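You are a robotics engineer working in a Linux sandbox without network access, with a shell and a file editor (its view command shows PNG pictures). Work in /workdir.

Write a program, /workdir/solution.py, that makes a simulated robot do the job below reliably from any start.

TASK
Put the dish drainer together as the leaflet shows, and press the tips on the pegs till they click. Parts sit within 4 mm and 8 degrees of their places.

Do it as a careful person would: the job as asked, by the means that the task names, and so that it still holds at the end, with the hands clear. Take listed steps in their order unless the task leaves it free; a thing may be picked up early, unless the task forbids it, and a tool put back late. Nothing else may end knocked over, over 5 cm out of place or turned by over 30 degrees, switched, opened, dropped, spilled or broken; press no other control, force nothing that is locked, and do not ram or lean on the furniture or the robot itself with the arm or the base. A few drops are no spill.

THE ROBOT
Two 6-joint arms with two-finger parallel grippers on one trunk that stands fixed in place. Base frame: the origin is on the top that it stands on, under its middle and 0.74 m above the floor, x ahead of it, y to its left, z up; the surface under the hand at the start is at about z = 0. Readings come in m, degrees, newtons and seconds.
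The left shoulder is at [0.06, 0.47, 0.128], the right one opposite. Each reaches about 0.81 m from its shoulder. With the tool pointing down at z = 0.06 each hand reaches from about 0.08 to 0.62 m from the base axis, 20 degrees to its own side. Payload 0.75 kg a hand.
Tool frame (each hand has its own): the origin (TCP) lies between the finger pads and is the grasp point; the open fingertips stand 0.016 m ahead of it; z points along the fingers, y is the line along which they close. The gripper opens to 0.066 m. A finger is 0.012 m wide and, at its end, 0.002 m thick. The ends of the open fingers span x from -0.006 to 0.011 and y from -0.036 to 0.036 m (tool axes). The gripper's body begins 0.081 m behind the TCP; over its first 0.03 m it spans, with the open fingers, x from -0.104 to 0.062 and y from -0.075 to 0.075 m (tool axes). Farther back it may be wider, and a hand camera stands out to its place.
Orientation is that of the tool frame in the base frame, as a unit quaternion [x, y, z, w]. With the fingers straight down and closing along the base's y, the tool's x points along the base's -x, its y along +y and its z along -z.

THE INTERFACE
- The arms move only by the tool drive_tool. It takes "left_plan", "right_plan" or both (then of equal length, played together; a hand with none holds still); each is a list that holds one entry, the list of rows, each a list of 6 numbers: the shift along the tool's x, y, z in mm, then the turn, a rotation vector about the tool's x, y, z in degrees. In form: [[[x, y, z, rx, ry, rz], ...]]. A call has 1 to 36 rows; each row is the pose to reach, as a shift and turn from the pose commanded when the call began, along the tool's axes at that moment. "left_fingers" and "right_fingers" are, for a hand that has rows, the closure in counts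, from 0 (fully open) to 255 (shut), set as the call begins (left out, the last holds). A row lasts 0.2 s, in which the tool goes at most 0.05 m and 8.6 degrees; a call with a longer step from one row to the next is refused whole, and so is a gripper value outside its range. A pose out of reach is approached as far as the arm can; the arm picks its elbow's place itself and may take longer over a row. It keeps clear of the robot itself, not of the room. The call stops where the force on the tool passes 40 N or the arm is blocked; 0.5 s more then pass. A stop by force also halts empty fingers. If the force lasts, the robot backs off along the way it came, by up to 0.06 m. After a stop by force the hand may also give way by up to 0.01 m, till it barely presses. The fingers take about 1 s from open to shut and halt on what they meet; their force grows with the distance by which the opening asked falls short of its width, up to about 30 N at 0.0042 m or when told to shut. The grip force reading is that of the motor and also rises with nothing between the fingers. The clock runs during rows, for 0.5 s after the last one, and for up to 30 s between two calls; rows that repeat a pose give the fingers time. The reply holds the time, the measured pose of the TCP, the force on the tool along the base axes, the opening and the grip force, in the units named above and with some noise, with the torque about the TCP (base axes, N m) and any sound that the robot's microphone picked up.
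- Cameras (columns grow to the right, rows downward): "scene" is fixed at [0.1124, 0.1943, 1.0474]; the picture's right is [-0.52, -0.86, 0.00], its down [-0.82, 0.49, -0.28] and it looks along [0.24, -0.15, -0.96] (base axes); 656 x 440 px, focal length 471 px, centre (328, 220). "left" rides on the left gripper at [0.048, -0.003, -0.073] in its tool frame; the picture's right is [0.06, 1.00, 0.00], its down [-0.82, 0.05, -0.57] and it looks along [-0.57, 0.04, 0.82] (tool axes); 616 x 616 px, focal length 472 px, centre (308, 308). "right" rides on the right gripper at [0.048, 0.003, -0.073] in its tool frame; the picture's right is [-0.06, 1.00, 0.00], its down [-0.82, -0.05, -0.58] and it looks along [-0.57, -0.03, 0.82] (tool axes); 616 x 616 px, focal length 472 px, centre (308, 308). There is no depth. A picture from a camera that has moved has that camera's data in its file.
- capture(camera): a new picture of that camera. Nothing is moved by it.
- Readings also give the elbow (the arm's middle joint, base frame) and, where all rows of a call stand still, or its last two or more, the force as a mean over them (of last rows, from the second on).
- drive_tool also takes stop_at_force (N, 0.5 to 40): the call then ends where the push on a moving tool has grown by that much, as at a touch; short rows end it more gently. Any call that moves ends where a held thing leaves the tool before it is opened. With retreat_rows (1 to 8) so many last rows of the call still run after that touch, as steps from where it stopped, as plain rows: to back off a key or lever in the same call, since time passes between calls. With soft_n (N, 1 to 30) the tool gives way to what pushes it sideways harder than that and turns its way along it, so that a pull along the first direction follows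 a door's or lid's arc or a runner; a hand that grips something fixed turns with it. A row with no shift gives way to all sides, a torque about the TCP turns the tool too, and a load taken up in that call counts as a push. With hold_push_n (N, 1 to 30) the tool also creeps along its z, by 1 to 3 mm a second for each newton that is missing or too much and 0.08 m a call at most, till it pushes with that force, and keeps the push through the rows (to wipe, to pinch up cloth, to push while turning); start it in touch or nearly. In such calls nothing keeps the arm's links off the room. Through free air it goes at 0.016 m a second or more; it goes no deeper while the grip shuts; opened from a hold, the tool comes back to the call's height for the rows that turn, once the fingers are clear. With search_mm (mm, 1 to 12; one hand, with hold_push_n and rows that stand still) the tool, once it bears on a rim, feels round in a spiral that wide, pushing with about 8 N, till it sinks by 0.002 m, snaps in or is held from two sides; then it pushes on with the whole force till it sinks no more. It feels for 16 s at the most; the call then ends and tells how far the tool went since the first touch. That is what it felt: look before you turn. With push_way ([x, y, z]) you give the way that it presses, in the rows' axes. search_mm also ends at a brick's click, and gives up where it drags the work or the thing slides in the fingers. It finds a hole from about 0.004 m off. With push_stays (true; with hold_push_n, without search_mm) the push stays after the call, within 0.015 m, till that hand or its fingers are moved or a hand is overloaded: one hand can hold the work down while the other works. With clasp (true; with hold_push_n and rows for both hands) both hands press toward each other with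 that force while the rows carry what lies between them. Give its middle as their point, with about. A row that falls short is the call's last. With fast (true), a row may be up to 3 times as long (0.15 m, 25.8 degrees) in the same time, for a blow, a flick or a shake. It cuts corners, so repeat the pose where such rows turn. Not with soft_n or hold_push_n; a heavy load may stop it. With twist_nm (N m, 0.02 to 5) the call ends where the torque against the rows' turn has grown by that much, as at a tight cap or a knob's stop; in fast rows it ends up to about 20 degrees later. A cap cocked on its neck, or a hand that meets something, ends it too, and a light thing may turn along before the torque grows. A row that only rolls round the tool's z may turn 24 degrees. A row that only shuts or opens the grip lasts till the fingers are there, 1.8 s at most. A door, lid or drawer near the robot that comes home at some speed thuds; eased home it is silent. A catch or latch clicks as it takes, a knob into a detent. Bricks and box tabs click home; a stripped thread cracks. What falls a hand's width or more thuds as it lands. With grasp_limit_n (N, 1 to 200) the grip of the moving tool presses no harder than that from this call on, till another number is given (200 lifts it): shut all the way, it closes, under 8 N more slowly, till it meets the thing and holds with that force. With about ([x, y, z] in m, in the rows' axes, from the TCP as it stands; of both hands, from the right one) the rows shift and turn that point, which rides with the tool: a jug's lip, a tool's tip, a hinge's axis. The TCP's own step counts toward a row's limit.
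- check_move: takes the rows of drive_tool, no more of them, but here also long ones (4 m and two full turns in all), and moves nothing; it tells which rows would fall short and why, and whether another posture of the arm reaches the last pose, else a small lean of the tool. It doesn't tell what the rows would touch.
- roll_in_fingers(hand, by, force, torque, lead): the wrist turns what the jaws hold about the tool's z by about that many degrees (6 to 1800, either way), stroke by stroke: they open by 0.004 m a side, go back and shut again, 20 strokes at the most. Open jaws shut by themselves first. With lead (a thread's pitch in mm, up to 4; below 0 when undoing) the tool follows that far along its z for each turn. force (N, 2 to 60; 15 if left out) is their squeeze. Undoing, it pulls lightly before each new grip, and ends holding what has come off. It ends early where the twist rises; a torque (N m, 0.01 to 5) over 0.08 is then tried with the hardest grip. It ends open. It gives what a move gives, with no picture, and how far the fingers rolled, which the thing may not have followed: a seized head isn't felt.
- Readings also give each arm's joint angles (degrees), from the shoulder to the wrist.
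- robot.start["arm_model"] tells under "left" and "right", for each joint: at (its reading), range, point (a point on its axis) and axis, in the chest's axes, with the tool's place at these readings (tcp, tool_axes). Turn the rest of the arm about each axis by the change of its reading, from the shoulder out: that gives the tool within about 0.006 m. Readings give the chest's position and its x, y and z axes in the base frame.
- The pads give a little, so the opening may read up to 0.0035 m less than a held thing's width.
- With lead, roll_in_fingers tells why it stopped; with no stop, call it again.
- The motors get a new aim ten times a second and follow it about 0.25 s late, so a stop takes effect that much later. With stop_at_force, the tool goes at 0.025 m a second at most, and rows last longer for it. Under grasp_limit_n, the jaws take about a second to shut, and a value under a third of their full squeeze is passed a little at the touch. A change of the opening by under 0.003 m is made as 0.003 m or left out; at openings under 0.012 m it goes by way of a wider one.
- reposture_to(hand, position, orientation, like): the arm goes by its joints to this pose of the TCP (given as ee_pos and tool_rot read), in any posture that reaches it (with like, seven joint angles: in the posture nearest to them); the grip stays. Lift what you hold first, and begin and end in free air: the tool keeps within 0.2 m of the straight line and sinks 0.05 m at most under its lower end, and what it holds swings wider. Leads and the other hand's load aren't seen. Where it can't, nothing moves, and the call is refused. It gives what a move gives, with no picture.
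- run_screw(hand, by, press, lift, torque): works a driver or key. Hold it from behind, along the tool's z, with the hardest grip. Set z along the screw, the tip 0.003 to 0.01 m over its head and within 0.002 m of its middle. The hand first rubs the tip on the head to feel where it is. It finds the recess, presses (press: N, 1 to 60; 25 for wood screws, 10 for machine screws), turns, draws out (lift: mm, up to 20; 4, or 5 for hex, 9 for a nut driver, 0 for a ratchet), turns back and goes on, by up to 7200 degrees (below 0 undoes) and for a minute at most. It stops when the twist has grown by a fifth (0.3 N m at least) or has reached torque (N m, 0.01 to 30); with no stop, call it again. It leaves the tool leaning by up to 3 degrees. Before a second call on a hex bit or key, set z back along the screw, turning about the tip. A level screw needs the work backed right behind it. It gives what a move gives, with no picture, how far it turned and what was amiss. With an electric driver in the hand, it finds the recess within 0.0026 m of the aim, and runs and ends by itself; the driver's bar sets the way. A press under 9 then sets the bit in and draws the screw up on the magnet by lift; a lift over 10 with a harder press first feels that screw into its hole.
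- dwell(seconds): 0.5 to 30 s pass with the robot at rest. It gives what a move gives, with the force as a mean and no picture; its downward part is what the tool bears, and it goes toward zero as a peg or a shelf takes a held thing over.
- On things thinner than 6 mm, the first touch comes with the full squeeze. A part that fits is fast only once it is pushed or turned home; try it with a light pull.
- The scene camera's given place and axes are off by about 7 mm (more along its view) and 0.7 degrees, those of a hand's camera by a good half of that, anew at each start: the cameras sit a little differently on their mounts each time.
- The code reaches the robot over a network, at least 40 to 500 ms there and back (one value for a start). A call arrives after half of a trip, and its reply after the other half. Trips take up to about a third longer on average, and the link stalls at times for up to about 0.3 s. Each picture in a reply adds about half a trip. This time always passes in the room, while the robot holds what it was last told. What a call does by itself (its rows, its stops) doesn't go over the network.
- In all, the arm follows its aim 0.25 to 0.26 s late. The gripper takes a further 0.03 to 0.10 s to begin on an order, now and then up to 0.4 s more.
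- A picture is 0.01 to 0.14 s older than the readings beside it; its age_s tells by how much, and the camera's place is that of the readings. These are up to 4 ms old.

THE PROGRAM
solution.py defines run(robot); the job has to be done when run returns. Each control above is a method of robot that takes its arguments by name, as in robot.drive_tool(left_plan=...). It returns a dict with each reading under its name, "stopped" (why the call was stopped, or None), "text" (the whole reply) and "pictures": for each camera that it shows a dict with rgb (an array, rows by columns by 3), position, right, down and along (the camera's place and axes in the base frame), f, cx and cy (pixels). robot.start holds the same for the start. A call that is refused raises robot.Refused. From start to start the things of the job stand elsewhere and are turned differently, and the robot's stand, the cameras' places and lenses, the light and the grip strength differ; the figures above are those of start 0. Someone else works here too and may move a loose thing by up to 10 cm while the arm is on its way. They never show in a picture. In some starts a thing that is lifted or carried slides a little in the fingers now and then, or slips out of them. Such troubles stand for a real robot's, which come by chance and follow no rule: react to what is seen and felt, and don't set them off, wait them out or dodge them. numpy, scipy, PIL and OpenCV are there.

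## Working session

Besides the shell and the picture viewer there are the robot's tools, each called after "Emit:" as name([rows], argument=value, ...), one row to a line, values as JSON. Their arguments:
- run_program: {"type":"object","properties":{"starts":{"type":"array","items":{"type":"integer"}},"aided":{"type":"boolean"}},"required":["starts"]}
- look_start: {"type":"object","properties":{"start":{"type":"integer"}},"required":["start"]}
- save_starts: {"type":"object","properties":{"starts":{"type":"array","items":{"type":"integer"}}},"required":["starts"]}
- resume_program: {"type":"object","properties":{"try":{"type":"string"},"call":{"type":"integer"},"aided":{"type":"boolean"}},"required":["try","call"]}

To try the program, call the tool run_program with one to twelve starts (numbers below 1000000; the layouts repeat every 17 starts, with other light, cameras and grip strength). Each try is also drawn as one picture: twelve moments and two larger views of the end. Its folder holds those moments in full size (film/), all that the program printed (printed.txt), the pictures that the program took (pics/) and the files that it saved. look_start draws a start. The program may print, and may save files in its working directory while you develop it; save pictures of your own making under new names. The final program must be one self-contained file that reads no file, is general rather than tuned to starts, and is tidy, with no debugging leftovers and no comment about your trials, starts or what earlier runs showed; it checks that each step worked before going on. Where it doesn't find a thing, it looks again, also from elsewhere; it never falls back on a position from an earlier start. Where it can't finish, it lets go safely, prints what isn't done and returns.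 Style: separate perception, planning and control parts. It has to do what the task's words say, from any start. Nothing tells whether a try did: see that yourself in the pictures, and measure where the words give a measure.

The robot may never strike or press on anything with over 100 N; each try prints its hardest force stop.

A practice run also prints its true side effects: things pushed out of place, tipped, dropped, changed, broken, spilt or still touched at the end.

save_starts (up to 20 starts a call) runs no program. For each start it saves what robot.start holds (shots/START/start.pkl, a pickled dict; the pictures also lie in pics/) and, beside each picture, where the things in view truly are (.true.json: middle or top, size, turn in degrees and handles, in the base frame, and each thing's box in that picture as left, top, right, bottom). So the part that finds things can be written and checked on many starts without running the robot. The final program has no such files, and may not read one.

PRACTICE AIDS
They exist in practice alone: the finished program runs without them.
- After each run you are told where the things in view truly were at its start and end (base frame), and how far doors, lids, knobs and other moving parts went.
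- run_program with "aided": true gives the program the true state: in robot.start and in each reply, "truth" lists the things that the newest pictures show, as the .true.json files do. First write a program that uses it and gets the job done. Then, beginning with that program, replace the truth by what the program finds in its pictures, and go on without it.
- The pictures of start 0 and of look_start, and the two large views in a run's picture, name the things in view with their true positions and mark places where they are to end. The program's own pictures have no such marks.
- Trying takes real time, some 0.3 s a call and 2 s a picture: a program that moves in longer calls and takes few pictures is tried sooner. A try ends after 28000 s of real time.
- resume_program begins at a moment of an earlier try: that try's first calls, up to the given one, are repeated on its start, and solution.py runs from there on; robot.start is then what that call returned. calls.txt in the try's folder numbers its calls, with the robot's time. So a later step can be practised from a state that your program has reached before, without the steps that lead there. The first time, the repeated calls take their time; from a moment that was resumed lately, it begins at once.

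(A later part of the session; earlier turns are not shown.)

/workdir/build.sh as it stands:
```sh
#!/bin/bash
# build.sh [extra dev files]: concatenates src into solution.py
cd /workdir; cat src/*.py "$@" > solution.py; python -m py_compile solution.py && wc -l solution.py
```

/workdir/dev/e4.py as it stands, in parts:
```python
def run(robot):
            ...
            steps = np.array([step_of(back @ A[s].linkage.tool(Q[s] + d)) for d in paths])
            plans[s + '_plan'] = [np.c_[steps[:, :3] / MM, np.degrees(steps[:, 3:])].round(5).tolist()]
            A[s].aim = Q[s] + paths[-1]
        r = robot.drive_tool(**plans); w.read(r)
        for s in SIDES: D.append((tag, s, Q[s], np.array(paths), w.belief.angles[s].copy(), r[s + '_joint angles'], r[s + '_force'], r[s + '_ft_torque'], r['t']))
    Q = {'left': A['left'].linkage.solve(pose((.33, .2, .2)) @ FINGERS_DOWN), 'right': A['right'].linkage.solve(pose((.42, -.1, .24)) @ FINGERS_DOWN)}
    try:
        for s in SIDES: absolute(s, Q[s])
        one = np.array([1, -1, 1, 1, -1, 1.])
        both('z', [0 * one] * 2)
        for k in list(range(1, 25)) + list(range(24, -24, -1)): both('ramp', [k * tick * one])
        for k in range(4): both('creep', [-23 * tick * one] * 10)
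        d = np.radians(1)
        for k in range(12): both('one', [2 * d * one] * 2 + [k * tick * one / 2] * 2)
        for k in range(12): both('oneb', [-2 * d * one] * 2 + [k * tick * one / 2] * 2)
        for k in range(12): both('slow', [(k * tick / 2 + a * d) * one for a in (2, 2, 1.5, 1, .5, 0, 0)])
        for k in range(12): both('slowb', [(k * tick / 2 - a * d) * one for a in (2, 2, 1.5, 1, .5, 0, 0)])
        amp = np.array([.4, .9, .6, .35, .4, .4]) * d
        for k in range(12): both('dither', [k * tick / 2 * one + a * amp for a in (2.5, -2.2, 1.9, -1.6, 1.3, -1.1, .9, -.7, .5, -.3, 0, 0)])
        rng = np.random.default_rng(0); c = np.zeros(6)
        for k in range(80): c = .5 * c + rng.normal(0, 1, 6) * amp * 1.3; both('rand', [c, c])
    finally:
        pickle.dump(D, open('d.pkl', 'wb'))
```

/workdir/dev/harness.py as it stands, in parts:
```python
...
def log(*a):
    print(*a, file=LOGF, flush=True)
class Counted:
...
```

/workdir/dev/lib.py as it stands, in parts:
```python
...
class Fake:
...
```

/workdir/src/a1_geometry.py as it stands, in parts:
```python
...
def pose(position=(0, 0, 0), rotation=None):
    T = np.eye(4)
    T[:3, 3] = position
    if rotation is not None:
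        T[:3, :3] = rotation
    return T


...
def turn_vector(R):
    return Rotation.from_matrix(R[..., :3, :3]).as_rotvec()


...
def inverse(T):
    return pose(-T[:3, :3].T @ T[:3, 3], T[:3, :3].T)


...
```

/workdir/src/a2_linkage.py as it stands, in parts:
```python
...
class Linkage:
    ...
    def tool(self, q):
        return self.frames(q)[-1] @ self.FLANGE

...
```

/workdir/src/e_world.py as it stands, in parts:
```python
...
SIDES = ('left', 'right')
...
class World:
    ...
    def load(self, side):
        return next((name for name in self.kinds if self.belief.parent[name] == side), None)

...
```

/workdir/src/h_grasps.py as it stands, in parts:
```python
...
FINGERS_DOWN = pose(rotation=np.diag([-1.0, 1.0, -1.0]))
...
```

Emit:
run_program(starts=[0])

```text
start 0: the program crashed; ended at 73 s after 80 calls; force stops 0; side effects: none; picture: runs/010_start0/film.png
truly, at the start (base frame, m): drainer base middle [0.345, 0.037, 0.017], turned -157.0 degrees; tall plate hoop middle [0.42, 0.382, 0.072], turned -116.0 degrees; tall plate hoop middle [0.384, 0.31, 0.072], turned -116.0 degrees; low plate hoop middle [0.438, 0.418, 0.054], turned -116.0 degrees; low plate hoop middle [0.402, 0.346, 0.054], turned -116.0 degrees; glass peg middle [0.407, -0.178, 0.077], turned -85.0 degrees; glass peg middle [0.41, -0.223, 0.077], turned -85.0 degrees; glass peg middle [0.414, -0.268, 0.077], turned -85.0 degrees; cutlery cup middle [0.247, -0.42, 0.045], turned 122.0 degrees; cup divider middle [0.418, -0.317, 0.074], turned -85.0 degrees; peg tip middle [0.147, -0.214, 0.011], turned -70.0 degrees; peg tip middle [0.323, -0.193, 0.011], turned 118.0 degrees; peg tip middle [0.53, -0.335, 0.011], turned 127.0 degrees; peg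 holder middle [0.413, -0.253, 0.021], turned -85.0 degrees; drainer leaflet middle [0.671, 0.061, 0.133], turned -91.0 degrees; hoop holder middle [0.411, 0.364, 0.021], turned -116.0 degrees
truly, at the end (base frame, m): drainer base middle [0.345, 0.037, 0.017], turned -157.0 degrees; tall plate hoop middle [0.42, 0.382, 0.072], turned -116.0 degrees; tall plate hoop middle [0.384, 0.31, 0.072], turned -116.0 degrees; low plate hoop middle [0.438, 0.418, 0.054], turned -116.0 degrees; low plate hoop middle [0.402, 0.346, 0.054], turned -116.0 degrees; glass peg middle [0.407, -0.178, 0.077], turned -85.0 degrees; glass peg middle [0.41, -0.223, 0.077], turned -85.0 degrees; glass peg middle [0.414, -0.268, 0.077], turned -85.0 degrees; cutlery cup middle [0.247, -0.42, 0.045], turned 122.0 degrees; cup divider middle [0.418, -0.317, 0.074], turned -85.0 degrees; peg tip middle [0.147, -0.214, 0.011], turned -70.0 degrees; peg tip middle [0.323, -0.193, 0.011], turned 118.0 degrees; peg tip middle [0.53, -0.335, 0.011], turned 127.0 degrees; peg holder middle [0.413, -0.253, 0.021], turned -85.0 degrees; hoop holder middle [0.411, 0.364, 0.021], turned -116.0 degrees; drainer leaflet middle [0.671, 0.061, 0.133], turned -91.0 degrees
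Traceback (most recent call last):
  File "solution.py", line 1477, in run
    for k in range(12): both('one', [2 * d * one] * 2 + [k * tick * one / 2] * 2)
                        ~~~~^^^^^^^^^^^^^^^^^^^^^^^^^^^^^^^^^^^^^^^^^^^^^^^^^^^^^
  File "solution.py", line 1467, in both
    r = robot.drive_tool(**plans); w.read(r)
  File "solution.py", line 1399, in g
    s.n += 1; r = f(**kw)
                  ~^^^^^^
Refused: row 1 steps farther than a row can; nothing moved
```

```bash
cd /workdir; sed -i "s/for k in range(12): both('one', \[2 \* d/for k in range(12): both('one', [1.6 * d/; s/both('oneb', \[-2 \* d/both('oneb', [-1.6 * d/" dev/e4.py; sed -i "s/r = robot.drive_tool(\*\*plans); w.read(r)/r = robot.drive_tool(**plans, fast=True) if 0 else robot.drive_tool(**plans); w.read(r)/; s/        d = np.radians(1)/        d = np.radians(1); both('z', [0 * one] * 2)/; s/amp \* 1.3; both/amp; both/; s/one = np.array(\[1, -1, 1, 1, -1, 1.\])/one = np.array([1, -1, 1, 1, -1, -1.])/" dev/e4.py; ./build.sh dev/harness.py dev/e4.py; cat > dev/g2.py <<'E'
import pickle, numpy as np, sys, glob
np.set_printoptions(precision=2, suppress=True, linewidth=220, floatmode='fixed', sign=' ')
D=pickle.load(open(glob.glob('/workdir/runs/%s*/d.pkl'%sys.argv[1])[0],'rb'))
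L=[d for d in D if d[1]=='left']; R=[d for d in D if d[1]=='right']
for a,b in zip(L,R):
    if a[0] in sys.argv[2:]: print(a[0][:5], '%5.2f'%np.degrees(a[3][-1][0]), np.degrees(a[4]-a[2]), np.degrees(b[4]-b[2]))
E
python dev/g2.py 010 z ramp creep; head -30 runs/010_start0/log.txt
```

```text
1486 solution.py
z  0.00 [-0.30  1.49  0.13 -0.01  0.16 -0.19] [ 0.18  1.32 -0.49 -0.06  0.88 -0.08]
ramp  0.09 [-0.16  1.49  0.12 -0.00  0.18  0.07] [ 0.13  2.17 -2.26  0.03  1.71 -0.09]
ramp  0.18 [-0.16  1.48  0.10 -0.00  0.20  0.07] [ 0.18  2.25 -1.85 -0.07  1.14 -0.07]
ramp  0.26 [-0.02  1.29  0.15  0.08 -0.07  0.31] [ 0.16  1.88  0.25  0.39 -0.19 -0.03]
ramp  0.35 [ 0.09  1.22  0.26  0.09 -0.10  0.43] [ 0.15  1.98 -0.63  0.39  0.59 -0.03]
ramp  0.44 [ 0.21  1.22  0.33  0.09 -0.16  0.43] [ 0.14  1.92  0.16  0.39 -0.14  0.19]
ramp  0.53 [ 0.28  0.90  0.64  0.41 -0.49  0.59] [ 0.23  1.51  0.63  0.49 -0.12  0.32]
ramp  0.62 [ 0.28  0.87  0.69  0.41 -0.51  0.59] [ 0.40  1.79 -0.12  0.49  0.34  0.50]
ramp  0.70 [ 0.30  0.79  0.78  0.50 -0.60  0.60] [ 0.62  1.79 -1.25  0.31  0.99  0.64]
ramp  0.79 [ 0.34  0.81  0.81  0.50 -0.65  0.63] [ 0.54  1.17  1.16  0.92 -1.06  0.92]
ramp  0.88 [ 0.60  0.76  0.76  0.50 -0.55  0.90] [ 0.61  1.13  1.10  0.94 -0.63  1.00]
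ramp  0.97 [ 0.61  0.48  1.14  0.82 -0.98  0.88] [ 0.77  1.27  0.77  0.94 -0.44  0.93]
ramp  1.05 [ 0.65  0.48  1.12  0.82 -0.96  1.03] [ 0.85  1.19  0.78  0.94 -0.37  1.01]
ramp  1.14 [ 0.67  0.44  1.17  0.82 -0.97  1.04] [ 0.90  1.32 -1.10  0.93  0.73  0.97]
ramp  1.23 [ 0.91  0.43  1.17  0.83 -0.96  1.29] [ 0.95  1.26 -1.25  1.27  0.28  1.16]
ramp  1.32 [ 0.91  0.17  1.29  1.07 -1.07  1.15] [ 1.13  1.41 -1.13  1.19  0.25  1.30]
ramp  1.41 [ 0.91  0.11  1.36  1.07 -1.09  1.15] [ 1.21  0.82  0.05  1.28 -0.26  1.40]
ramp  1.49 [ 1.12  0.07  1.39  1.07 -1.08  1.35] [ 1.37  1.10 -0.90  1.45  0.06  1.54]
ramp  1.58 [ 1.30  0.01  1.47  1.31 -1.35  1.62] [ 1.32  0.93 -1.30  1.64  0.64  1.46]
ramp  1.67 [ 1.28 -0.15  1.68  1.47 -1.56  1.47] [ 1.52  0.97 -0.13  1.81 -0.42  1.48]
ramp  1.76 [ 1.32 -0.20  1.75  1.47 -1.58  1.52] [ 1.60  0.76  0.58  1.79 -1.08  1.54]
ramp  1.85 [ 1.59 -0.29  1.82  1.47 -1.57  1.67] [ 1.76  0.37  1.23  1.79 -1.34  1.69]
ramp  1.93 [ 1.54 -0.55  2.13  1.78 -1.96  1.70] [ 1.82  0.28  0.82  1.70 -0.93  1.73]
ramp  2.02 [ 1.66 -0.64  2.20  1.70 -2.01  1.94] [ 2.03  0.42  0.57  1.70 -0.82  1.94]
ramp  2.11 [ 1.92 -0.69  2.20  1.70 -1.97  2.09] [ 2.04 -0.10  2.17  2.04 -1.92  2.05]
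ramp  2.11 [ 1.94 -0.72  2.25  1.70 -2.00  2.11] [ 2.04 -0.35  2.60  2.04 -2.10  2.05]
ramp  2.02 [ 1.90 -0.74  2.30  1.78 -2.11  2.06] [ 2.04 -0.09  0.79  2.06 -0.71  2.10]
ramp  1.93 [ 1.90 -0.77  2.34  1.78 -2.12  2.06] [ 2.02 -0.20  0.89  2.14 -0.79  2.12]
ramp  1.85 [ 1.90 -0.79  2.37  1.78 -2.12  2.06] [ 2.03 -0.13  1.07  2.12 -1.20  2.10]
ramp  1.76 [ 1.90 -0.79  2.37  1.78 -2.12  1.94] [ 2.01 -0.17  0.80  1.95 -0.88  2.02]
ramp  1.67 [ 1.85 -0.79  2.34  1.62 -1.77  1.91] [ 2.06 -0.34  2.08  1.86 -1.75  2.01]
ramp  1.58 [ 1.84 -0.80  2.34  1.62 -1.75  1.78] [ 1.99 -0.24  1.80  1.80 -1.15  1.81]
ramp  1.49 [ 1.71 -0.78  2.27  1.62 -1.70  1.66] [ 1.78 -0.58  2.04  1.78 -1.37  1.60]
ramp  1.41 [ 1.57 -0.77  2.30  1.62 -1.73  1.52] [ 1.60 -0.60  2.22  1.76 -1.85  1.40]
ramp  1.32 [ 1.61 -0.72  2.19  1.31 -1.34  1.48] [ 1.58  0.46 -0.37  1.63  0.17  1.48]
ramp  1.23 [ 1.50 -0.73  2.16  1.31 -1.30  1.37] [ 1.41  0.55  0.12  1.62 -0.40  1.52]
ramp  1.14 [ 1.43 -0.80  2.21  1.39 -1.37  1.29] [ 1.35  0.85  0.46  1.54 -0.63  1.53]
ramp  1.05 [ 1.31 -0.59  2.05  1.07 -1.07  1.09] [ 1.30  0.52  2.03  1.01 -1.54  1.36]
ramp  0.97 [ 1.09 -0.49  1.90  1.15 -0.94  0.87] [ 1.27  0.50  1.81  1.03 -0.97  1.23]
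ramp  0.88 [ 1.01 -0.58  1.97  1.06 -1.00  0.79] [ 1.16  0.69  1.40  1.03 -0.74  1.12]
ramp  0.79 [ 0.97 -0.48  1.92  0.90 -0.89  0.77] [ 1.04  0.65  1.72  1.01 -1.18  1.00]
ramp  0.70 [ 1.00 -0.30  1.73  0.82 -0.80  0.81] [ 0.85  0.36  2.39  1.09 -1.64  0.94]
ramp  0.62 [ 0.80 -0.23  1.72  0.74 -0.77  0.50] [ 0.72  0.65  0.64  1.02  0.07  0.69]
ramp  0.53 [ 0.68 -0.20  1.59  0.74 -0.66  0.50] [ 0.58  0.56  0.44  1.01  0.03  0.66]
ramp  0.44 [ 0.56 -0.24  1.52  0.74 -0.56  0.37] [ 0.52  0.67  1.53  0.47 -0.99  0.37]
ramp  0.35 [ 0.52 -0.06  1.37  0.58 -0.42  0.24] [ 0.55  0.97 -0.01  0.29  0.09  0.33]
ramp  0.26 [ 0.46 -0.04  1.23  0.57 -0.30  0.18] [ 0.52  0.78  0.59  0.29 -0.32  0.30]
ramp  0.18 [ 0.38  0.16  1.06  0.41 -0.18  0.12] [ 0.30  0.97  0.16  0.38  0.16  0.12]
ramp  0.09 [ 0.22  0.15  1.05  0.33 -0.06 -0.15] [ 0.23  0.82  1.36  0.21 -0.24 -0.03]
ramp  0.00 [ 0.25  0.20  1.01  0.25 -0.00 -0.01] [ 0.22  0.69  1.41  0.12 -0.40 -0.08]
ramp -0.09 [ 0.20  0.29  1.00  0.25 -0.07 -0.05] [ 0.02  1.10  0.55  0.11  0.05 -0.05]
ramp -0.18 [ 0.20  0.32  0.96  0.08 -0.07 -0.15] [-0.04  0.76  1.79  0.11 -0.86  0.00]
ramp -0.26 [-0.07  0.53  0.96  0.16 -0.03 -0.43] [-0.18  0.87  1.99  0.20 -0.60 -0.10]
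ramp -0.35 [-0.11  0.66  0.74  0.07  0.14 -0.46] [-0.24  0.58  2.34  0.11 -1.06 -0.31]
ramp -0.44 [-0.19  0.74  0.74 -0.01  0.15 -0.53] [-0.31  0.79  1.16 -0.34 -0.01 -0.33]
ramp -0.53 [-0.27  0.75  0.60 -0.09  0.34 -0.61] [-0.28  0.75  1.24 -0.34 -0.36 -0.31]
ramp -0.62 [-0.29  0.82  0.62 -0.34  0.34 -0.61] [-0.31  1.08  0.94 -0.52 -0.08 -0.53]
ramp -0.70 [-0.42  0.87  0.52 -0.26  0.48 -0.74] [-0.52  0.88  1.37 -0.53 -0.14 -0.62]
ramp -0.79 [-0.56  1.12  0.24 -0.51  0.74 -0.86] [-0.56  0.86  1.29 -0.62  0.04 -0.70]
ramp -0.88 [-0.53  1.07  0.28 -0.59  0.67 -0.83] [-0.59  1.28  0.35 -0.62  0.72 -0.62]
ramp -0.97 [-0.69  1.28  0.09 -0.68  0.89 -0.98] [-0.77  1.02  0.87 -0.71  0.22 -0.84]
ramp -1.05 [-0.87  1.37  0.03 -0.69  0.86 -1.05] [-0.82  1.25  0.55 -0.90  0.62 -0.85]
ramp -1.14 [-0.84  1.55 -0.19 -0.85  1.06 -1.12] [-0.89  1.64 -0.16 -0.90  1.11 -0.93]
ramp -1.23 [-1.00  1.53 -0.23 -0.86  1.11 -1.27] [-1.09  2.12 -0.26 -0.91  0.89 -1.13]
ramp -1.32 [-1.06  1.64 -0.36 -1.35  1.29 -1.30] [-1.18  1.49  1.66 -0.91 -0.23 -1.20]
ramp -1.41 [-1.05  1.59 -0.36 -1.43  1.25 -1.28] [-1.23  1.40  1.81 -0.91 -0.14 -1.25]
ramp -1.49 [-1.05  1.62 -0.41 -1.43  1.28 -1.28] [-1.22  1.66  0.54 -1.55  0.95 -1.29]
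ramp -1.58 [-1.23  1.68 -0.47 -1.36  1.35 -1.48] [-1.31  1.63  1.03 -1.54  0.49 -1.26]
ramp -1.67 [-1.24  1.67 -0.45 -1.52  1.34 -1.47] [-1.39  1.88  0.79 -1.56  0.64 -1.46]
ramp -1.76 [-1.48  1.86 -0.58 -1.54  1.44 -1.71] [-1.58  1.66  1.96 -1.65 -0.08 -1.67]
ramp -1.85 [-1.47  1.99 -0.67 -1.62  1.47 -1.69] [-1.65  1.33  1.39 -1.67  0.66 -1.88]
ramp -1.93 [-1.65  2.08 -0.72 -1.63  1.42 -1.87] [-1.83  1.63  0.85 -1.68  0.89 -1.96]
ramp -2.02 [-1.69  2.25 -0.88 -1.64  1.57 -1.91] [-1.80  1.60  0.80 -1.77  1.06 -1.97]
creep -2.02 [-1.66  2.25 -1.00 -1.71  1.61 -1.88] [-1.83  1.76  0.46 -1.77  1.23 -1.89]
creep -2.02 [-1.69  2.29 -1.09 -1.72  1.66 -1.91] [-1.85  1.42  1.10 -1.76  0.77 -1.90]
creep -2.02 [-1.76  2.33 -1.16 -1.72  1.69 -1.87] [-1.89  1.61  0.75 -1.77  0.93 -1.94]
creep -2.02 [-1.79  2.37 -1.23 -1.72  1.72 -1.90] [-1.91  1.67  0.63 -1.77  0.99 -1.97]
t: 1.7
left_ee_pos: [0.3294, 0.1976, 0.1899]
left_tool_rot: [0.001, 1.0, 0.011, -0.011]
left_force: [5.8, -7.2, 1.7]
left_ft_torque: [0.07, 0.06, 0.09]
left_finger_gap: 0.066
left_grip_force: 0.0
left_joint angles: [45.4, 6.0, 0.0, 89.8, -0.1, 85.9, 45.2]
left_elbow: [0.1242, 0.4051, 0.42]
right_ee_pos: [0.2848, -0.2094, 0.2915]
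right_tool_rot: [-0.002, 1.0, -0.008, -0.007]
right_force: [-2.2, -1.8, -1.7]
right_ft_torque: [0.03, -0.1, -0.03]
right_finger_gap: 0.066
right_grip_force: 0.1
right_joint angles: [49.2, -0.9, 0.0, 78.9, 0.1, 103.2, 48.9]
right_elbow: [0.0958, -0.4281, 0.429]
chest position: [-0.0, 0.0001, 0.128]
chest axes: [[1.0, 0.0, 0.0], [0.0, 1.0, 0.0], [0.0, 0.0, 1.0]]
t: 3.6
left_ee_pos: [0.3292, 0.1981, 0.1896]
left_tool_rot: [0.001, 1.0, 0.011, -0.011]
left_force: [6.3, -7.5, 1.8]
left_ft_torque: [0.06, 0.05, 0.08]
left_finger_gap: 0.066
left_grip_force: 0.0
left_joint angles: [45.4, 6.0, 0.0, 90.0, -0.1, 85.8, 45.2]
left_elbow: [0.1231, 0.4062, 0.42]
right_ee_pos: [0.4188, -0.0991, 0.2302]
right_tool_rot: [-0.002, 1.0, -0.011, -0.01]
```

Emit:
run_program(starts=[0])

```text
start 0: the program crashed; ended at 156 s after 129 calls; force stops 0; side effects: none; picture: runs/011_start0/film.png
truly, at the start (base frame, m): drainer base middle [0.345, 0.037, 0.017], turned -157.0 degrees; tall plate hoop middle [0.42, 0.382, 0.072], turned -116.0 degrees; tall plate hoop middle [0.384, 0.31, 0.072], turned -116.0 degrees; low plate hoop middle [0.438, 0.418, 0.054], turned -116.0 degrees; low plate hoop middle [0.402, 0.346, 0.054], turned -116.0 degrees; glass peg middle [0.407, -0.178, 0.077], turned -85.0 degrees; glass peg middle [0.41, -0.223, 0.077], turned -85.0 degrees; glass peg middle [0.414, -0.268, 0.077], turned -85.0 degrees; cutlery cup middle [0.247, -0.42, 0.045], turned 122.0 degrees; cup divider middle [0.418, -0.317, 0.074], turned -85.0 degrees; peg tip middle [0.147, -0.214, 0.011], turned -70.0 degrees; peg tip middle [0.323, -0.193, 0.011], turned 118.0 degrees; peg tip middle [0.53, -0.335, 0.011], turned 127.0 degrees; peg holder middle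 [0.413, -0.253, 0.021], turned -85.0 degrees; drainer leaflet middle [0.671, 0.061, 0.133], turned -91.0 degrees; hoop holder middle [0.411, 0.364, 0.021], turned -116.0 degrees
truly, at the end (base frame, m): drainer base middle [0.345, 0.037, 0.017], turned -157.0 degrees; tall plate hoop middle [0.42, 0.382, 0.072], turned -116.0 degrees; tall plate hoop middle [0.384, 0.31, 0.072], turned -116.0 degrees; low plate hoop middle [0.438, 0.418, 0.054], turned -116.0 degrees; low plate hoop middle [0.402, 0.346, 0.054], turned -116.0 degrees; glass peg middle [0.407, -0.178, 0.077], turned -85.0 degrees; glass peg middle [0.41, -0.223, 0.077], turned -85.0 degrees; glass peg middle [0.414, -0.268, 0.077], turned -85.0 degrees; cutlery cup middle [0.247, -0.42, 0.045], turned 122.0 degrees; cup divider middle [0.418, -0.317, 0.074], turned -85.0 degrees; peg tip middle [0.147, -0.214, 0.011], turned -70.0 degrees; peg tip middle [0.323, -0.193, 0.011], turned 118.0 degrees; hoop holder middle [0.411, 0.364, 0.021], turned -116.0 degrees; peg holder middle [0.413, -0.253, 0.021], turned -85.0 degrees; drainer leaflet middle [0.671, 0.061, 0.133], turned -91.0 degrees
Traceback (most recent call last):
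  File "solution.py", line 1482, in run
    for k in range(12): both('dither', [k * tick / 2 * one + a * amp for a in (2.5, -2.2, 1.9, -1.6, 1.3, -1.1, .9, -.7, .5, -.3, 0, 0)])
                        ~~~~^^^^^^^^^^^^^^^^^^^^^^^^^^^^^^^^^^^^^^^^^^^^^^^^^^^^^^^^^^^^^^^^^^^^^^^^^^^^^^^^^^^^^^^^^^^^^^^^^^^^^^^^^^^^^
  File "solution.py", line 1467, in both
    r = robot.drive_tool(**plans, fast=True) if 0 else robot.drive_tool(**plans); w.read(r)
                                                       ~~~~~~~~~~~~~~~~^^^^^^^^^
  File "solution.py", line 1399, in g
    s.n += 1; r = f(**kw)
                  ~^^^^^^
Refused: row 2 steps farther than a row can; nothing moved
```

```bash
cd /workdir/dev; cat > g3.py <<'E'
from lib import *
import sys
np.set_printoptions(precision=2, suppress=True, linewidth=220, floatmode='fixed', sign=' ')
D=pickle.load(open(glob.glob('/workdir/runs/%s*/d.pkl'%sys.argv[1])[0],'rb'))
st=Fake(0).start
print(st['arm_model']['left']['at'], st['left_joint angles'], st['arm_model']['left']['tcp'], st['left_ee_pos'], st['arm_model']['left']['tool_axes'])
out={}
for s in SIDES:
    X=[d for d in D if d[1]==s]
    q=np.degrees([d[4] for d in X]); r=np.array([d[5] for d in X])[:,[0,1,3,4,5,6]]
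    sg=np.sign(((q-q.mean(0))*(r-r.mean(0))).sum(0)); off=(q-sg*r).mean(0)
    print(s,sg,off,(q-sg*r).std(0), np.degrees(X[0][2]))
    out[s]=[(d[0],np.degrees(d[3][-1]),sg*ri+off-np.degrees(d[2])) for d,ri in zip(X,r)]
for a,b in zip(out['left'],out['right']):
    if a[0] in sys.argv[2:]: print(a[0][:5].ljust(5), '%5.2f'%a[1][0], a[2]-a[1], b[2]-b[1])
E
python g3.py 011 one oneb slow slowb creep
```

```text
[54.93, 32.27, 0.0, 45.96, 0.04, 103.2, 54.52] [54.9, 32.3, 0.0, 46.0, 0.0, 103.2, 54.5] [0.3468, 0.0613, 0.0834] [0.3468, 0.0612, 0.2114] [[-0.9999, 0.0065, 0.0142], [0.0068, 0.9998, 0.0199], [-0.014, 0.02, -0.9997]]
left [-1.00  1.00  1.00 -1.00  1.00 -1.00] [ -0.03 -78.77 -11.23   0.03  -0.01  -0.09] [ 0.04  0.05  0.06  0.06  0.06  0.07] [-45.02 -74.31  78.66   0.00  85.65 -45.02]
right [ 1.00  1.00  1.00  1.00  1.00  1.00] [  0.00 -78.85 -11.09  -0.05  -0.09   0.02] [ 0.04  0.20  0.39  0.06  0.23  0.05] [ 45.77 -36.61  11.08   0.00 115.53  45.77]
creep -2.02 [ 0.41  0.42  0.83 -0.05 -0.09  0.11] [ 0.15  2.64 -3.04  0.17  2.05 -0.37]
creep -2.02 [ 0.41  0.42  0.73 -0.05 -0.09  0.11] [ 0.15  2.34 -0.34  0.07  0.35 -0.27]
creep -2.02 [ 0.41  0.42  0.73 -0.05 -0.09  0.11] [ 0.15  2.24 -0.24  0.07  0.35 -0.27]
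creep -2.02 [ 0.41  0.42  0.63 -0.05 -0.09  0.11] [ 0.15  2.24 -0.14  0.07  0.25 -0.27]
one    0.00 [ 0.49  0.34  0.81  0.13 -0.07  0.03] [ 0.03  1.97 -0.86 -0.05  0.37 -0.45]
one    0.04 [ 0.24  0.28  0.77  0.49  0.08 -0.52] [ 0.09  1.91  0.19  0.11 -0.08 -0.21]
one    0.09 [ 0.40  0.13  1.22  0.35 -0.18 -0.18] [ 0.14  1.25  1.75  0.07 -0.94 -0.26]
one    0.13 [ 0.46  0.17  0.98  0.40 -0.03  0.07] [ 0.20  1.40 -0.50  0.02  0.81 -0.12]
one    0.18 [ 0.31  0.22  1.14  0.16 -0.19 -0.09] [-0.04  1.44 -0.14 -0.02  0.35 -0.37]
one    0.22 [ 0.37  0.46  0.69  0.11  0.15 -0.15] [ 0.01  1.89 -1.68  0.03  1.19 -0.23]
one    0.26 [ 0.42  0.30  0.65  0.17  0.30 -0.00] [ 0.07  1.53 -0.83  0.19  0.64 -0.29]
one    0.31 [ 0.58  0.25  0.90  0.13  0.14  0.24] [ 0.12  0.57  2.93  0.15 -1.42 -0.24]
one    0.35 [ 0.54  0.19  1.26  0.18 -0.11 -0.11] [ 0.18  1.22 -0.32  0.10  0.83 -0.30]
one    0.40 [ 0.39  0.24  1.02  0.24  0.23 -0.17] [ 0.14  0.66  1.04  0.26 -0.03 -0.25]
one    0.44 [ 0.55  0.18  0.87  0.09  0.17 -0.03] [ 0.09  0.91  0.30  0.21  0.31 -0.31]
one    0.48 [ 0.60  0.22  0.93  0.15 -0.18  0.22] [ 0.05  0.95  0.75  0.37 -0.14 -0.47]
oneb   0.00 [ 0.09  1.24  0.11 -0.07  0.43  0.83] [ 0.03  2.37 -1.16 -0.35  1.07  0.35]
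oneb   0.04 [ 0.04  1.28  0.17 -0.11  0.18  0.58] [ 0.09  2.91 -2.41 -0.19  1.42  0.29]
oneb   0.09 [ 0.10  1.33 -0.18 -0.25  0.32  0.62] [ 0.04  2.65 -1.05 -0.33  0.56  0.34]
oneb   0.13 [-0.24  1.67 -0.22  0.00  0.47  0.37] [ 0.20  2.50 -0.50 -0.08  0.41  0.28]
oneb   0.18 [ 0.11  1.22  0.24 -0.24  0.21  0.81] [ 0.16  2.14 -0.44 -0.12  0.65  0.43]
oneb   0.22 [-0.43  1.16  0.29  0.11  0.05  0.35] [ 0.21  1.39  1.32 -0.27 -0.41  0.37]
oneb   0.26 [ 0.12  1.30  0.05 -0.23  0.40  0.80] [ 0.07  2.03  0.47 -0.01 -0.06  0.31]
oneb   0.31 [-0.12  1.35 -0.10  0.13  0.34  0.54] [-0.08  3.47 -2.37 -0.15  1.58  0.16]
oneb   0.35 [ 0.24  1.29 -0.04 -0.02  0.19  0.69] [ 0.08  3.52 -2.82 -0.40  1.63  0.20]
oneb   0.40 [-0.01  1.34 -0.18  0.14  0.33  0.53] [ 0.04  2.96 -1.36 -0.04  0.87  0.25]
oneb   0.44 [-0.05  1.38 -0.33  0.09  0.77  0.57] [-0.01  3.81 -3.40 -0.19  2.11  0.09]
oneb   0.48 [ 0.10  1.22 -0.17 -0.05  0.42  0.92] [ 0.15  2.25 -0.45 -0.33  0.16  0.03]
slow   0.00 [ 0.79  0.24  0.91  0.03  0.23  0.43] [ 0.33  1.27  0.54  0.05 -0.13 -0.45]
slow   0.04 [ 0.84  0.18  0.77 -0.01  0.38  0.38] [ 0.29  1.71 -0.11  0.11  0.12 -0.41]
slow   0.09 [ 0.60 -0.07  1.22  0.05 -0.08  0.12] [ 0.24  1.35 -0.25 -0.13  0.16 -0.26]
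slow   0.13 [ 0.56  0.27  0.68  0.20  0.37  0.27] [ 0.20  1.10 -0.50  0.12  0.41 -0.32]
slow   0.18 [ 0.61  0.22  0.94  0.16 -0.09  0.31] [ 0.16  0.64  0.66  0.28 -0.05 -0.37]
slow   0.22 [ 0.57  0.36  0.69  0.21  0.25  0.15] [ 0.21  1.69 -1.28  0.03  1.09 -0.23]
slow   0.26 [ 0.72  0.00  1.05  0.17 -0.10  0.30] [ 0.17  1.63 -0.23  0.29  0.04 -0.29]
slow   0.31 [ 0.68  0.25  0.80  0.13  0.14  0.44] [ 0.22  0.87  0.13 -0.05  0.58 -0.44]
slow   0.35 [ 0.84  0.39  0.66  0.08  0.39  0.39] [ 0.28  2.12 -2.02  0.10  1.23 -0.30]
slow   0.40 [ 0.59  0.24  0.72  0.14  0.23  0.33] [ 0.24  1.86 -1.96  0.16  1.37 -0.35]
slow   0.44 [ 0.65  0.08  0.97  0.09 -0.03  0.17] [ 0.29  0.91  0.30  0.01  0.11 -0.21]
slow   0.48 [ 0.80  0.42  0.43  0.05  0.52  0.42] [ 0.35  0.55  1.45  0.17 -0.64 -0.47]
slowb  0.00 [ 0.09  1.34 -0.09  0.03  0.43  0.73] [-0.17  2.47 -0.86 -0.15  1.07  0.45]
slowb  0.04 [ 0.04  1.48 -0.33  0.09  0.58  0.78] [-0.01  2.81 -1.31 -0.39  1.12  0.09]
slowb  0.09 [ 0.20  1.43 -0.28 -0.25  0.52  0.82] [-0.06  2.45 -0.35 -0.03  0.26  0.44]
slowb  0.13 [ 0.26  1.17 -0.02 -0.10  0.27  0.87] [-0.10  2.70 -1.30 -0.08  0.91  0.28]
slowb  0.18 [ 0.11  1.52 -0.16 -0.04  0.51  0.91] [ 0.06  1.84  0.46 -0.02 -0.15  0.33]
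slowb  0.22 [-0.03  1.36 -0.11  0.01  0.35  0.55] [ 0.01  1.69  0.82 -0.17 -0.41  0.37]
slowb  0.26 [ 0.12  1.40 -0.25 -0.03  0.50  1.00] [ 0.07  2.63 -1.73 -0.11  1.14  0.11]
slowb  0.31 [ 0.28  1.15  0.10 -0.17  0.24  0.94] [ 0.12  2.77 -1.27 -0.35  0.88  0.16]
slowb  0.35 [ 0.04  1.29 -0.14 -0.02  0.49  0.89] [-0.02  1.12  1.78 -0.10 -0.47  0.20]
slowb  0.40 [ 0.19  1.34 -0.18 -0.16  0.33  0.93] [-0.06  2.76 -1.36 -0.24  1.27  0.35]
slowb  0.44 [ 0.35  1.28 -0.13 -0.21  0.37  0.97] [-0.11  2.41 -0.60 -0.09  0.61  0.39]
slowb  0.48 [ 0.20  1.22  0.03 -0.15  0.42  1.02] [-0.05  2.35 -0.65 -0.23  0.56  0.23]
```

```bash
cd /workdir/dev; cat > g4.py <<'E'
from lib import *
import sys
np.set_printoptions(precision=2, suppress=True, linewidth=220, floatmode='fixed', sign=' ')
D=pickle.load(open(glob.glob('/workdir/runs/%s*/d.pkl'%sys.argv[1])[0],'rb'))
w=World(Fake(0))
for s in SIDES[:int(sys.argv[2])]:
  L=w.linkages[s]
  for d in D:
    if d[1]==s and d[0] in sys.argv[3:]:
        T0=L.tool(d[2]); C=L.tool(d[2]+d[3][-1]); R=L.tool(d[4])
        print(d[0][:5].ljust(5),'cmd',(C-T0)[:3,3]*1000,np.degrees(turn_vector(C@inverse(T0))),'got',(R-T0)[:3,3]*1000,np.degrees(turn_vector(R@inverse(T0))), np.array(d[5])[[0,1,3,4,5,6]])
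E
python g4.py 011 1 z ramp | head -60; grep -m5 -n drive ../runs/011_start0/calls.txt
```

```text
z     cmd [ 0.00  0.00  0.00] [ 0.00  0.00  0.00] got [ -1.00  -1.90 -10.60] [ 1.26  1.26 -0.11] [45.30  5.90 90.00 -0.10 85.80 45.20]
ramp  cmd [ 0.53  0.73  0.13] [-0.00 -0.12  0.17] got [ -0.30  -1.20 -10.50] [ 1.26  1.26 -0.23] [45.20  5.90 90.00 -0.10 85.80 45.00]
ramp  cmd [ 1.05  1.47  0.25] [-0.00 -0.25  0.34] got [ 0.40 -1.70 -9.80] [ 1.03  0.92 -0.23] [ 45.20   5.80  90.00   0.00  85.50  44.90]
ramp  cmd [ 1.58  2.20  0.38] [-0.00 -0.37  0.51] got [ 0.80 -0.90 -9.70] [ 1.03  0.92 -0.11] [ 45.10   5.70  90.10   0.00  85.50  44.90]
ramp  cmd [ 2.10  2.94  0.51] [-0.00 -0.50  0.68] got [ 1.60  0.10 -9.70] [ 1.26  0.69 -0.00] [45.00  5.70 90.20 -0.30 85.50 45.00]
ramp  cmd [ 2.62  3.68  0.64] [-0.00 -0.62  0.84] got [ 2.00  1.30 -9.40] [ 1.15  0.80  0.34] [44.80  5.70 90.20 -0.30 85.60 45.20]
ramp  cmd [ 3.13  4.42  0.77] [-0.00 -0.74  1.01] got [ 2.80  2.50 -9.60] [ 1.26  0.69  0.57] [44.60  5.60 90.30 -0.30 85.50 45.20]
ramp  cmd [ 3.65  5.15  0.89] [-0.00 -0.87  1.18] got [ 3.50  3.20 -9.40] [ 1.26  0.23  0.80] [44.60  5.30 90.60 -0.60 85.10 45.50]
ramp  cmd [ 4.16  5.90  1.02] [-0.00 -0.99  1.35] got [ 3.10  3.80 -9.30] [ 1.26  0.23  0.80] [44.60  5.20 90.80 -0.60 85.10 45.50]
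ramp  cmd [ 4.68  6.64  1.15] [-0.00 -1.12  1.52] got [ 3.10  3.90 -9.30] [ 1.26  0.23  0.80] [44.60  5.20 90.80 -0.60 85.10 45.50]
ramp  cmd [ 5.19  7.38  1.28] [-0.00 -1.24  1.68] got [ 3.90  5.00 -9.30] [ 1.03 -0.11  1.37] [44.50  5.00 91.00 -0.80 84.70 45.90]
ramp  cmd [ 5.70  8.12  1.41] [-0.00 -1.36  1.85] got [ 3.90  5.30 -9.30] [ 1.15 -0.11  1.49] [44.50  4.90 91.00 -0.80 84.80 46.00]
ramp  cmd [ 6.20  8.87  1.54] [-0.00 -1.49  2.02] got [ 4.10  5.50 -9.00] [ 1.15 -0.11  1.60] [44.40  4.90 91.00 -0.80 84.80 46.00]
ramp  cmd [ 6.71  9.61  1.67] [-0.00 -1.61  2.19] got [ 5.20  6.00 -8.90] [ 1.15 -0.46  1.72] [44.40  4.80 91.20 -1.10 84.50 46.10]
ramp  cmd [  7.21  10.36   1.80] [-0.00 -1.74  2.35] got [ 5.60  6.90 -9.10] [ 1.15 -0.34  1.83] [44.20  4.80 91.20 -1.00 84.50 46.10]
ramp  cmd [  7.71  11.11   1.93] [-0.00 -1.86  2.52] got [ 5.90  7.90 -8.70] [ 1.26 -0.46  1.95] [44.20  4.70 91.20 -1.20 84.70 46.10]
ramp  cmd [  8.21  11.85   2.06] [-0.00 -1.99  2.69] got [ 6.10  9.00 -7.70] [ 1.03 -0.69  1.95] [44.00  4.40 91.40 -1.20 84.40 46.20]
ramp  cmd [  8.71  12.60   2.19] [-0.00 -2.11  2.86] got [ 6.50  9.70 -7.80] [ 1.26 -0.80  2.52] [44.00  4.40 91.40 -1.40 84.50 46.60]
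ramp  cmd [  9.21  13.35   2.32] [-0.01 -2.23  3.02] got [ 7.40 10.10 -7.80] [ 1.03 -1.03  2.63] [43.90  4.30 91.60 -1.40 84.10 46.60]
ramp  cmd [  9.70  14.10   2.45] [-0.01 -2.36  3.19] got [ 8.00 11.50 -7.60] [ 1.15 -1.15  2.75] [43.80  4.20 91.70 -1.60 84.10 46.60]
ramp  cmd [ 10.19  14.86   2.59] [-0.01 -2.48  3.35] got [ 8.00 11.60 -7.60] [ 1.15 -1.15  2.75] [43.70  4.20 91.70 -1.60 84.20 46.60]
ramp  cmd [ 10.68  15.61   2.72] [-0.01 -2.61  3.52] got [ 8.10 11.90 -7.60] [ 1.26 -1.15  2.86] [43.70  4.20 91.70 -1.60 84.20 46.60]
ramp  cmd [ 11.17  16.36   2.85] [-0.01 -2.73  3.69] got [ 9.20 13.90 -7.70] [ 1.15 -1.61  3.44] [43.50  3.90 92.10 -1.90 83.80 47.10]
ramp  cmd [ 11.66  17.12   2.98] [-0.01 -2.85  3.85] got [10.10 14.80 -7.60] [ 1.15 -1.49  3.55] [43.30  3.80 92.10 -1.80 83.80 47.10]
ramp  cmd [ 12.15  17.87   3.11] [-0.01 -2.98  4.02] got [11.00 15.60 -7.10] [ 1.03 -1.95  3.78] [43.30  3.60 92.40 -2.20 83.40 47.30]
ramp  cmd [ 12.15  17.87   3.11] [-0.01 -2.98  4.02] got [10.90 15.70 -7.10] [ 1.03 -1.95  3.90] [43.30  3.60 92.40 -2.20 83.40 47.30]
ramp  cmd [ 11.66  17.12   2.98] [-0.01 -2.85  3.85] got [10.70 15.50 -7.10] [ 1.03 -1.95  3.90] [43.30  3.60 92.40 -2.10 83.40 47.30]
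ramp  cmd [ 11.17  16.36   2.85] [-0.01 -2.73  3.69] got [ 9.30 16.10 -6.80] [ 1.15 -1.61  3.90] [43.30  3.60 92.40 -1.90 83.70 47.40]
ramp  cmd [ 10.68  15.61   2.72] [-0.01 -2.61  3.52] got [ 9.10 15.90 -6.80] [ 1.03 -1.49  3.55] [43.30  3.50 92.40 -1.80 83.80 47.10]
ramp  cmd [ 10.19  14.86   2.59] [-0.01 -2.48  3.35] got [ 9.10 15.90 -6.70] [ 1.03 -1.61  3.55] [43.30  3.50 92.40 -1.80 83.80 47.10]
ramp  cmd [  9.70  14.10   2.45] [-0.01 -2.36  3.19] got [ 7.60 16.20 -6.60] [ 1.15 -1.03  3.44] [43.30  3.50 92.30 -1.60 84.20 46.80]
ramp  cmd [  9.21  13.35   2.32] [-0.01 -2.23  3.02] got [ 7.70 16.00 -6.20] [ 1.15 -1.15  3.44] [43.30  3.50 92.30 -1.60 84.20 46.80]
ramp  cmd [  8.71  12.60   2.19] [-0.00 -2.11  2.86] got [ 7.80 15.90 -6.10] [ 1.15 -1.15  3.44] [43.30  3.50 92.20 -1.60 84.20 46.80]
ramp  cmd [  8.21  11.85   2.06] [-0.00 -1.99  2.69] got [ 7.90 15.30 -5.90] [ 1.03 -1.15  3.33] [43.30  3.50 92.20 -1.50 84.20 46.80]
ramp  cmd [  7.71  11.11   1.93] [-0.00 -1.86  2.52] got [ 6.80 14.60 -5.50] [ 1.03 -0.92  3.32] [43.40  3.60 92.00 -1.30 84.50 46.80]
ramp  cmd [  7.21  10.36   1.80] [-0.00 -1.74  2.35] got [ 5.80 13.90 -5.60] [ 0.92 -0.57  2.86] [43.40  3.70 92.00 -1.10 84.60 46.40]
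ramp  cmd [ 6.71  9.61  1.67] [-0.00 -1.61  2.19] got [ 5.80 13.80 -5.50] [ 0.92 -0.57  2.86] [43.40  3.70 91.90 -1.10 84.60 46.40]
ramp  cmd [ 6.20  8.87  1.54] [-0.00 -1.49  2.02] got [ 4.80 12.40 -5.50] [ 0.92 -0.57  2.64] [43.70  3.70 91.90 -1.10 84.60 46.30]
ramp  cmd [ 5.70  8.12  1.41] [-0.00 -1.36  1.85] got [ 3.90 12.00 -5.70] [ 0.92 -0.34  2.52] [43.70  3.80 91.90 -0.90 84.80 46.30]
ramp  cmd [ 5.19  7.38  1.28] [-0.00 -1.24  1.68] got [ 4.00 11.30 -7.10] [ 1.03 -0.23  2.41] [43.80  4.00 91.80 -0.80 84.80 46.30]
ramp  cmd [ 4.68  6.64  1.15] [-0.00 -1.12  1.52] got [ 3.30 10.70 -7.00] [ 1.03  0.00  2.06] [43.90  4.10 91.70 -0.70 84.90 45.90]
ramp  cmd [ 4.16  5.90  1.02] [-0.00 -0.99  1.35] got [ 3.40 10.50 -6.90] [ 1.03 -0.00  2.06] [43.90  4.10 91.70 -0.60 84.90 45.80]
ramp  cmd [ 3.65  5.15  0.89] [-0.00 -0.87  1.18] got [ 3.00  8.40 -6.50] [ 1.03  0.00  1.72] [44.10  4.40 91.30 -0.60 85.10 45.80]
ramp  cmd [ 3.13  4.42  0.77] [-0.00 -0.74  1.01] got [ 2.50  7.30 -6.90] [ 1.03  0.23  1.72] [44.20  4.50 91.20 -0.50 85.20 45.80]
ramp  cmd [ 2.62  3.68  0.64] [-0.00 -0.62  0.84] got [ 2.30  7.00 -6.30] [ 0.92  0.23  1.49] [44.30  4.50 91.00 -0.50 85.30 45.80]
ramp  cmd [ 2.10  2.94  0.51] [-0.00 -0.50  0.68] got [ 1.60  6.20 -6.10] [ 0.92  0.34  1.15] [44.30  4.50 91.00 -0.30 85.40 45.40]
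ramp  cmd [ 1.58  2.20  0.38] [-0.00 -0.37  0.51] got [ 0.90  5.60 -5.90] [ 0.92  0.46  1.03] [44.50  4.50 91.00 -0.30 85.40 45.40]
ramp  cmd [ 1.05  1.47  0.25] [-0.00 -0.25  0.34] got [ 0.50  4.90 -5.90] [ 0.92  0.46  0.92] [44.60  4.50 90.90 -0.30 85.40 45.40]
ramp  cmd [ 0.53  0.73  0.13] [-0.00 -0.12  0.17] got [-0.00  4.60 -5.80] [ 0.80  0.57  0.92] [44.60  4.50 90.90 -0.20 85.50 45.40]
ramp  cmd [ 0.00  0.00  0.00] [ 0.00  0.00  0.00] got [-0.30  4.00 -7.00] [ 0.80  0.69  0.34] [44.60  4.70 90.90 -0.10 85.50 45.00]
ramp  cmd [-0.53 -0.73 -0.13] [ 0.00  0.12 -0.17] got [-0.70  3.20 -6.80] [ 0.69  0.57  0.34] [ 44.70   4.70  90.90   0.00  85.40  45.00]
ramp  cmd [-1.06 -1.46 -0.25] [ 0.00  0.25 -0.34] got [-1.70  3.20 -8.20] [ 1.03  1.37  0.23] [ 44.80   5.00  90.70   0.20  85.90  45.00]
ramp  cmd [-1.59 -2.19 -0.38] [ 0.00  0.37 -0.51] got [-2.00  2.80 -8.10] [ 1.03  1.37  0.23] [ 44.80   5.00  90.70   0.20  85.90  45.00]
ramp  cmd [-2.13 -2.92 -0.51] [ 0.00  0.50 -0.68] got [-2.60  2.30 -8.10] [ 1.03  1.49 -0.23] [ 44.80   5.20  90.60   0.40  86.00  44.50]
ramp  cmd [-2.66 -3.65 -0.63] [ 0.00  0.62 -0.85] got [-3.40  1.10 -8.60] [ 1.03  1.49 -0.46] [ 45.10   5.20  90.60   0.40  86.10  44.50]
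ramp  cmd [-3.20 -4.38 -0.76] [ 0.00  0.74 -1.02] got [-4.40 -0.20 -8.60] [ 1.03  1.49 -0.69] [ 45.30   5.30  90.50   0.40  86.10  44.50]
ramp  cmd [-3.74 -5.10 -0.88] [ 0.00  0.87 -1.19] got [-4.20 -1.10 -8.70] [ 1.15  1.83 -0.69] [ 45.30   5.60  90.20   0.50  86.30  44.50]
ramp  cmd [-4.28 -5.83 -1.01] [ 0.00  0.99 -1.36] got [-4.80 -1.60 -8.60] [ 1.15  1.83 -0.80] [ 45.40   5.60  90.20   0.50  86.40  44.50]
ramp  cmd [-4.82 -6.55 -1.13] [ 0.00  1.12 -1.53] got [-5.20 -2.10 -8.50] [ 1.15  1.83 -0.92] [ 45.50   5.60  90.10   0.50  86.40  44.50]
ramp  cmd [-5.37 -7.27 -1.26] [ 0.00  1.24 -1.70] got [-5.70 -2.40 -8.80] [ 1.15  2.06 -0.92] [ 45.50   5.70  90.00   0.70  86.60  44.50]
3:3 4.5 s drive_tool
4:4 5.3 s drive_tool
5:5 6.1 s drive_tool
6:6 6.8 s drive_tool
7:7 7.8 s drive_toolException ignored on flushing sys.stdout:
BrokenPipeError: [Errno 32] Broken pipe
```

```bash
cd /workdir; cat > dev/e4.py <<'E'
def run(robot):
    robot = Counted(robot); w = World(robot); s = 'right'; L = w.linkages[s]
    T = pose((.42, -.1, .238)) @ FINGERS_DOWN
    robot.reposture_to(hand=s, position=T[:3, 3].tolist(), orientation=Rotation.from_matrix(T[:3, :3]).as_quat().tolist())
    def go(tag, rows, **o):
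        r = robot.drive_tool(right_plan=[[list(map(float, x)) for x in rows]], **o)
        log(tag, r['t'], np.array(r['right_joint angles'])[[0, 1, 3, 4, 5, 6]], np.array(r['right_ee_pos']) * 1000, r['right_tool_rot'])
    Z = np.zeros(6)
    for k in range(6): go('still1', [Z])
    for k in range(6): go('still5', [Z] * 5)
    for k in range(3):
        r = robot.dwell(seconds=1); log('dwell', np.array(r['right_joint angles'])[[0, 1, 3, 4, 5, 6]])
    for k in range(30): go('z.1', [[0, 0, .1, 0, 0, 0]] * 3)
    for k in range(30): go('-z.1', [[0, 0, -.1, 0, 0, 0]] * 3)
    for k in range(8): go('back', [[0, 0, 5, 0, 0, 0]] * 2 + [Z] * 3)
    for k in range(20): go('rz.1', [[0, 0, 0, 0, 0, .1]] * 3)
    for k in range(20): go('xy.2', [[.2, .2, 0, 0, 0, 0]] * 3)
E
./build.sh dev/harness.py dev/e4.py
```

```text
1468 solution.py
```

Emit:
run_program(starts=[0])

```text
start 0: the program ran to its end; ended at 150 s after 124 calls; force stops 0; side effects: none; picture: runs/012_start0/film.png
truly, at the start (base frame, m): drainer base middle [0.345, 0.037, 0.017], turned -157.0 degrees; tall plate hoop middle [0.42, 0.382, 0.072], turned -116.0 degrees; tall plate hoop middle [0.384, 0.31, 0.072], turned -116.0 degrees; low plate hoop middle [0.438, 0.418, 0.054], turned -116.0 degrees; low plate hoop middle [0.402, 0.346, 0.054], turned -116.0 degrees; glass peg middle [0.407, -0.178, 0.077], turned -85.0 degrees; glass peg middle [0.41, -0.223, 0.077], turned -85.0 degrees; glass peg middle [0.414, -0.268, 0.077], turned -85.0 degrees; cutlery cup middle [0.247, -0.42, 0.045], turned 122.0 degrees; cup divider middle [0.418, -0.317, 0.074], turned -85.0 degrees; peg tip middle [0.147, -0.214, 0.011], turned -70.0 degrees; peg tip middle [0.323, -0.193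, 0.011], turned 118.0 degrees; peg tip middle [0.53, -0.335, 0.011], turned 127.0 degrees; peg holder middle [0.413, -0.253, 0.021], turned -85.0 degrees; drainer leaflet middle [0.671, 0.061, 0.133], turned -91.0 degrees; hoop holder middle [0.411, 0.364, 0.021], turned -116.0 degrees
truly, at the end (base frame, m): drainer base middle [0.345, 0.037, 0.017], turned -157.0 degrees; tall plate hoop middle [0.42, 0.382, 0.072], turned -116.0 degrees; tall plate hoop middle [0.384, 0.31, 0.072], turned -116.0 degrees; low plate hoop middle [0.438, 0.418, 0.054], turned -116.0 degrees; low plate hoop middle [0.402, 0.346, 0.054], turned -116.0 degrees; glass peg middle [0.407, -0.178, 0.077], turned -85.0 degrees; glass peg middle [0.41, -0.223, 0.077], turned -85.0 degrees; glass peg middle [0.414, -0.268, 0.077], turned -85.0 degrees; cutlery cup middle [0.247, -0.42, 0.045], turned 122.0 degrees; cup divider middle [0.418, -0.317, 0.074], turned -85.0 degrees; peg tip middle [0.147, -0.214, 0.011], turned -70.0 degrees; peg tip middle [0.323, -0.193, 0.011], turned 118.0 degrees; peg tip middle [0.53, -0.335, 0.011], turned 127.0 degrees; peg holder middle [0.413, -0.253, 0.021], turned -85.0 degrees; drainer leaflet middle [0.671, 0.061, 0.133], turned -91.0 degrees; hoop holder middle [0.411, 0.364, 0.021], turned -116.0 degrees
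```

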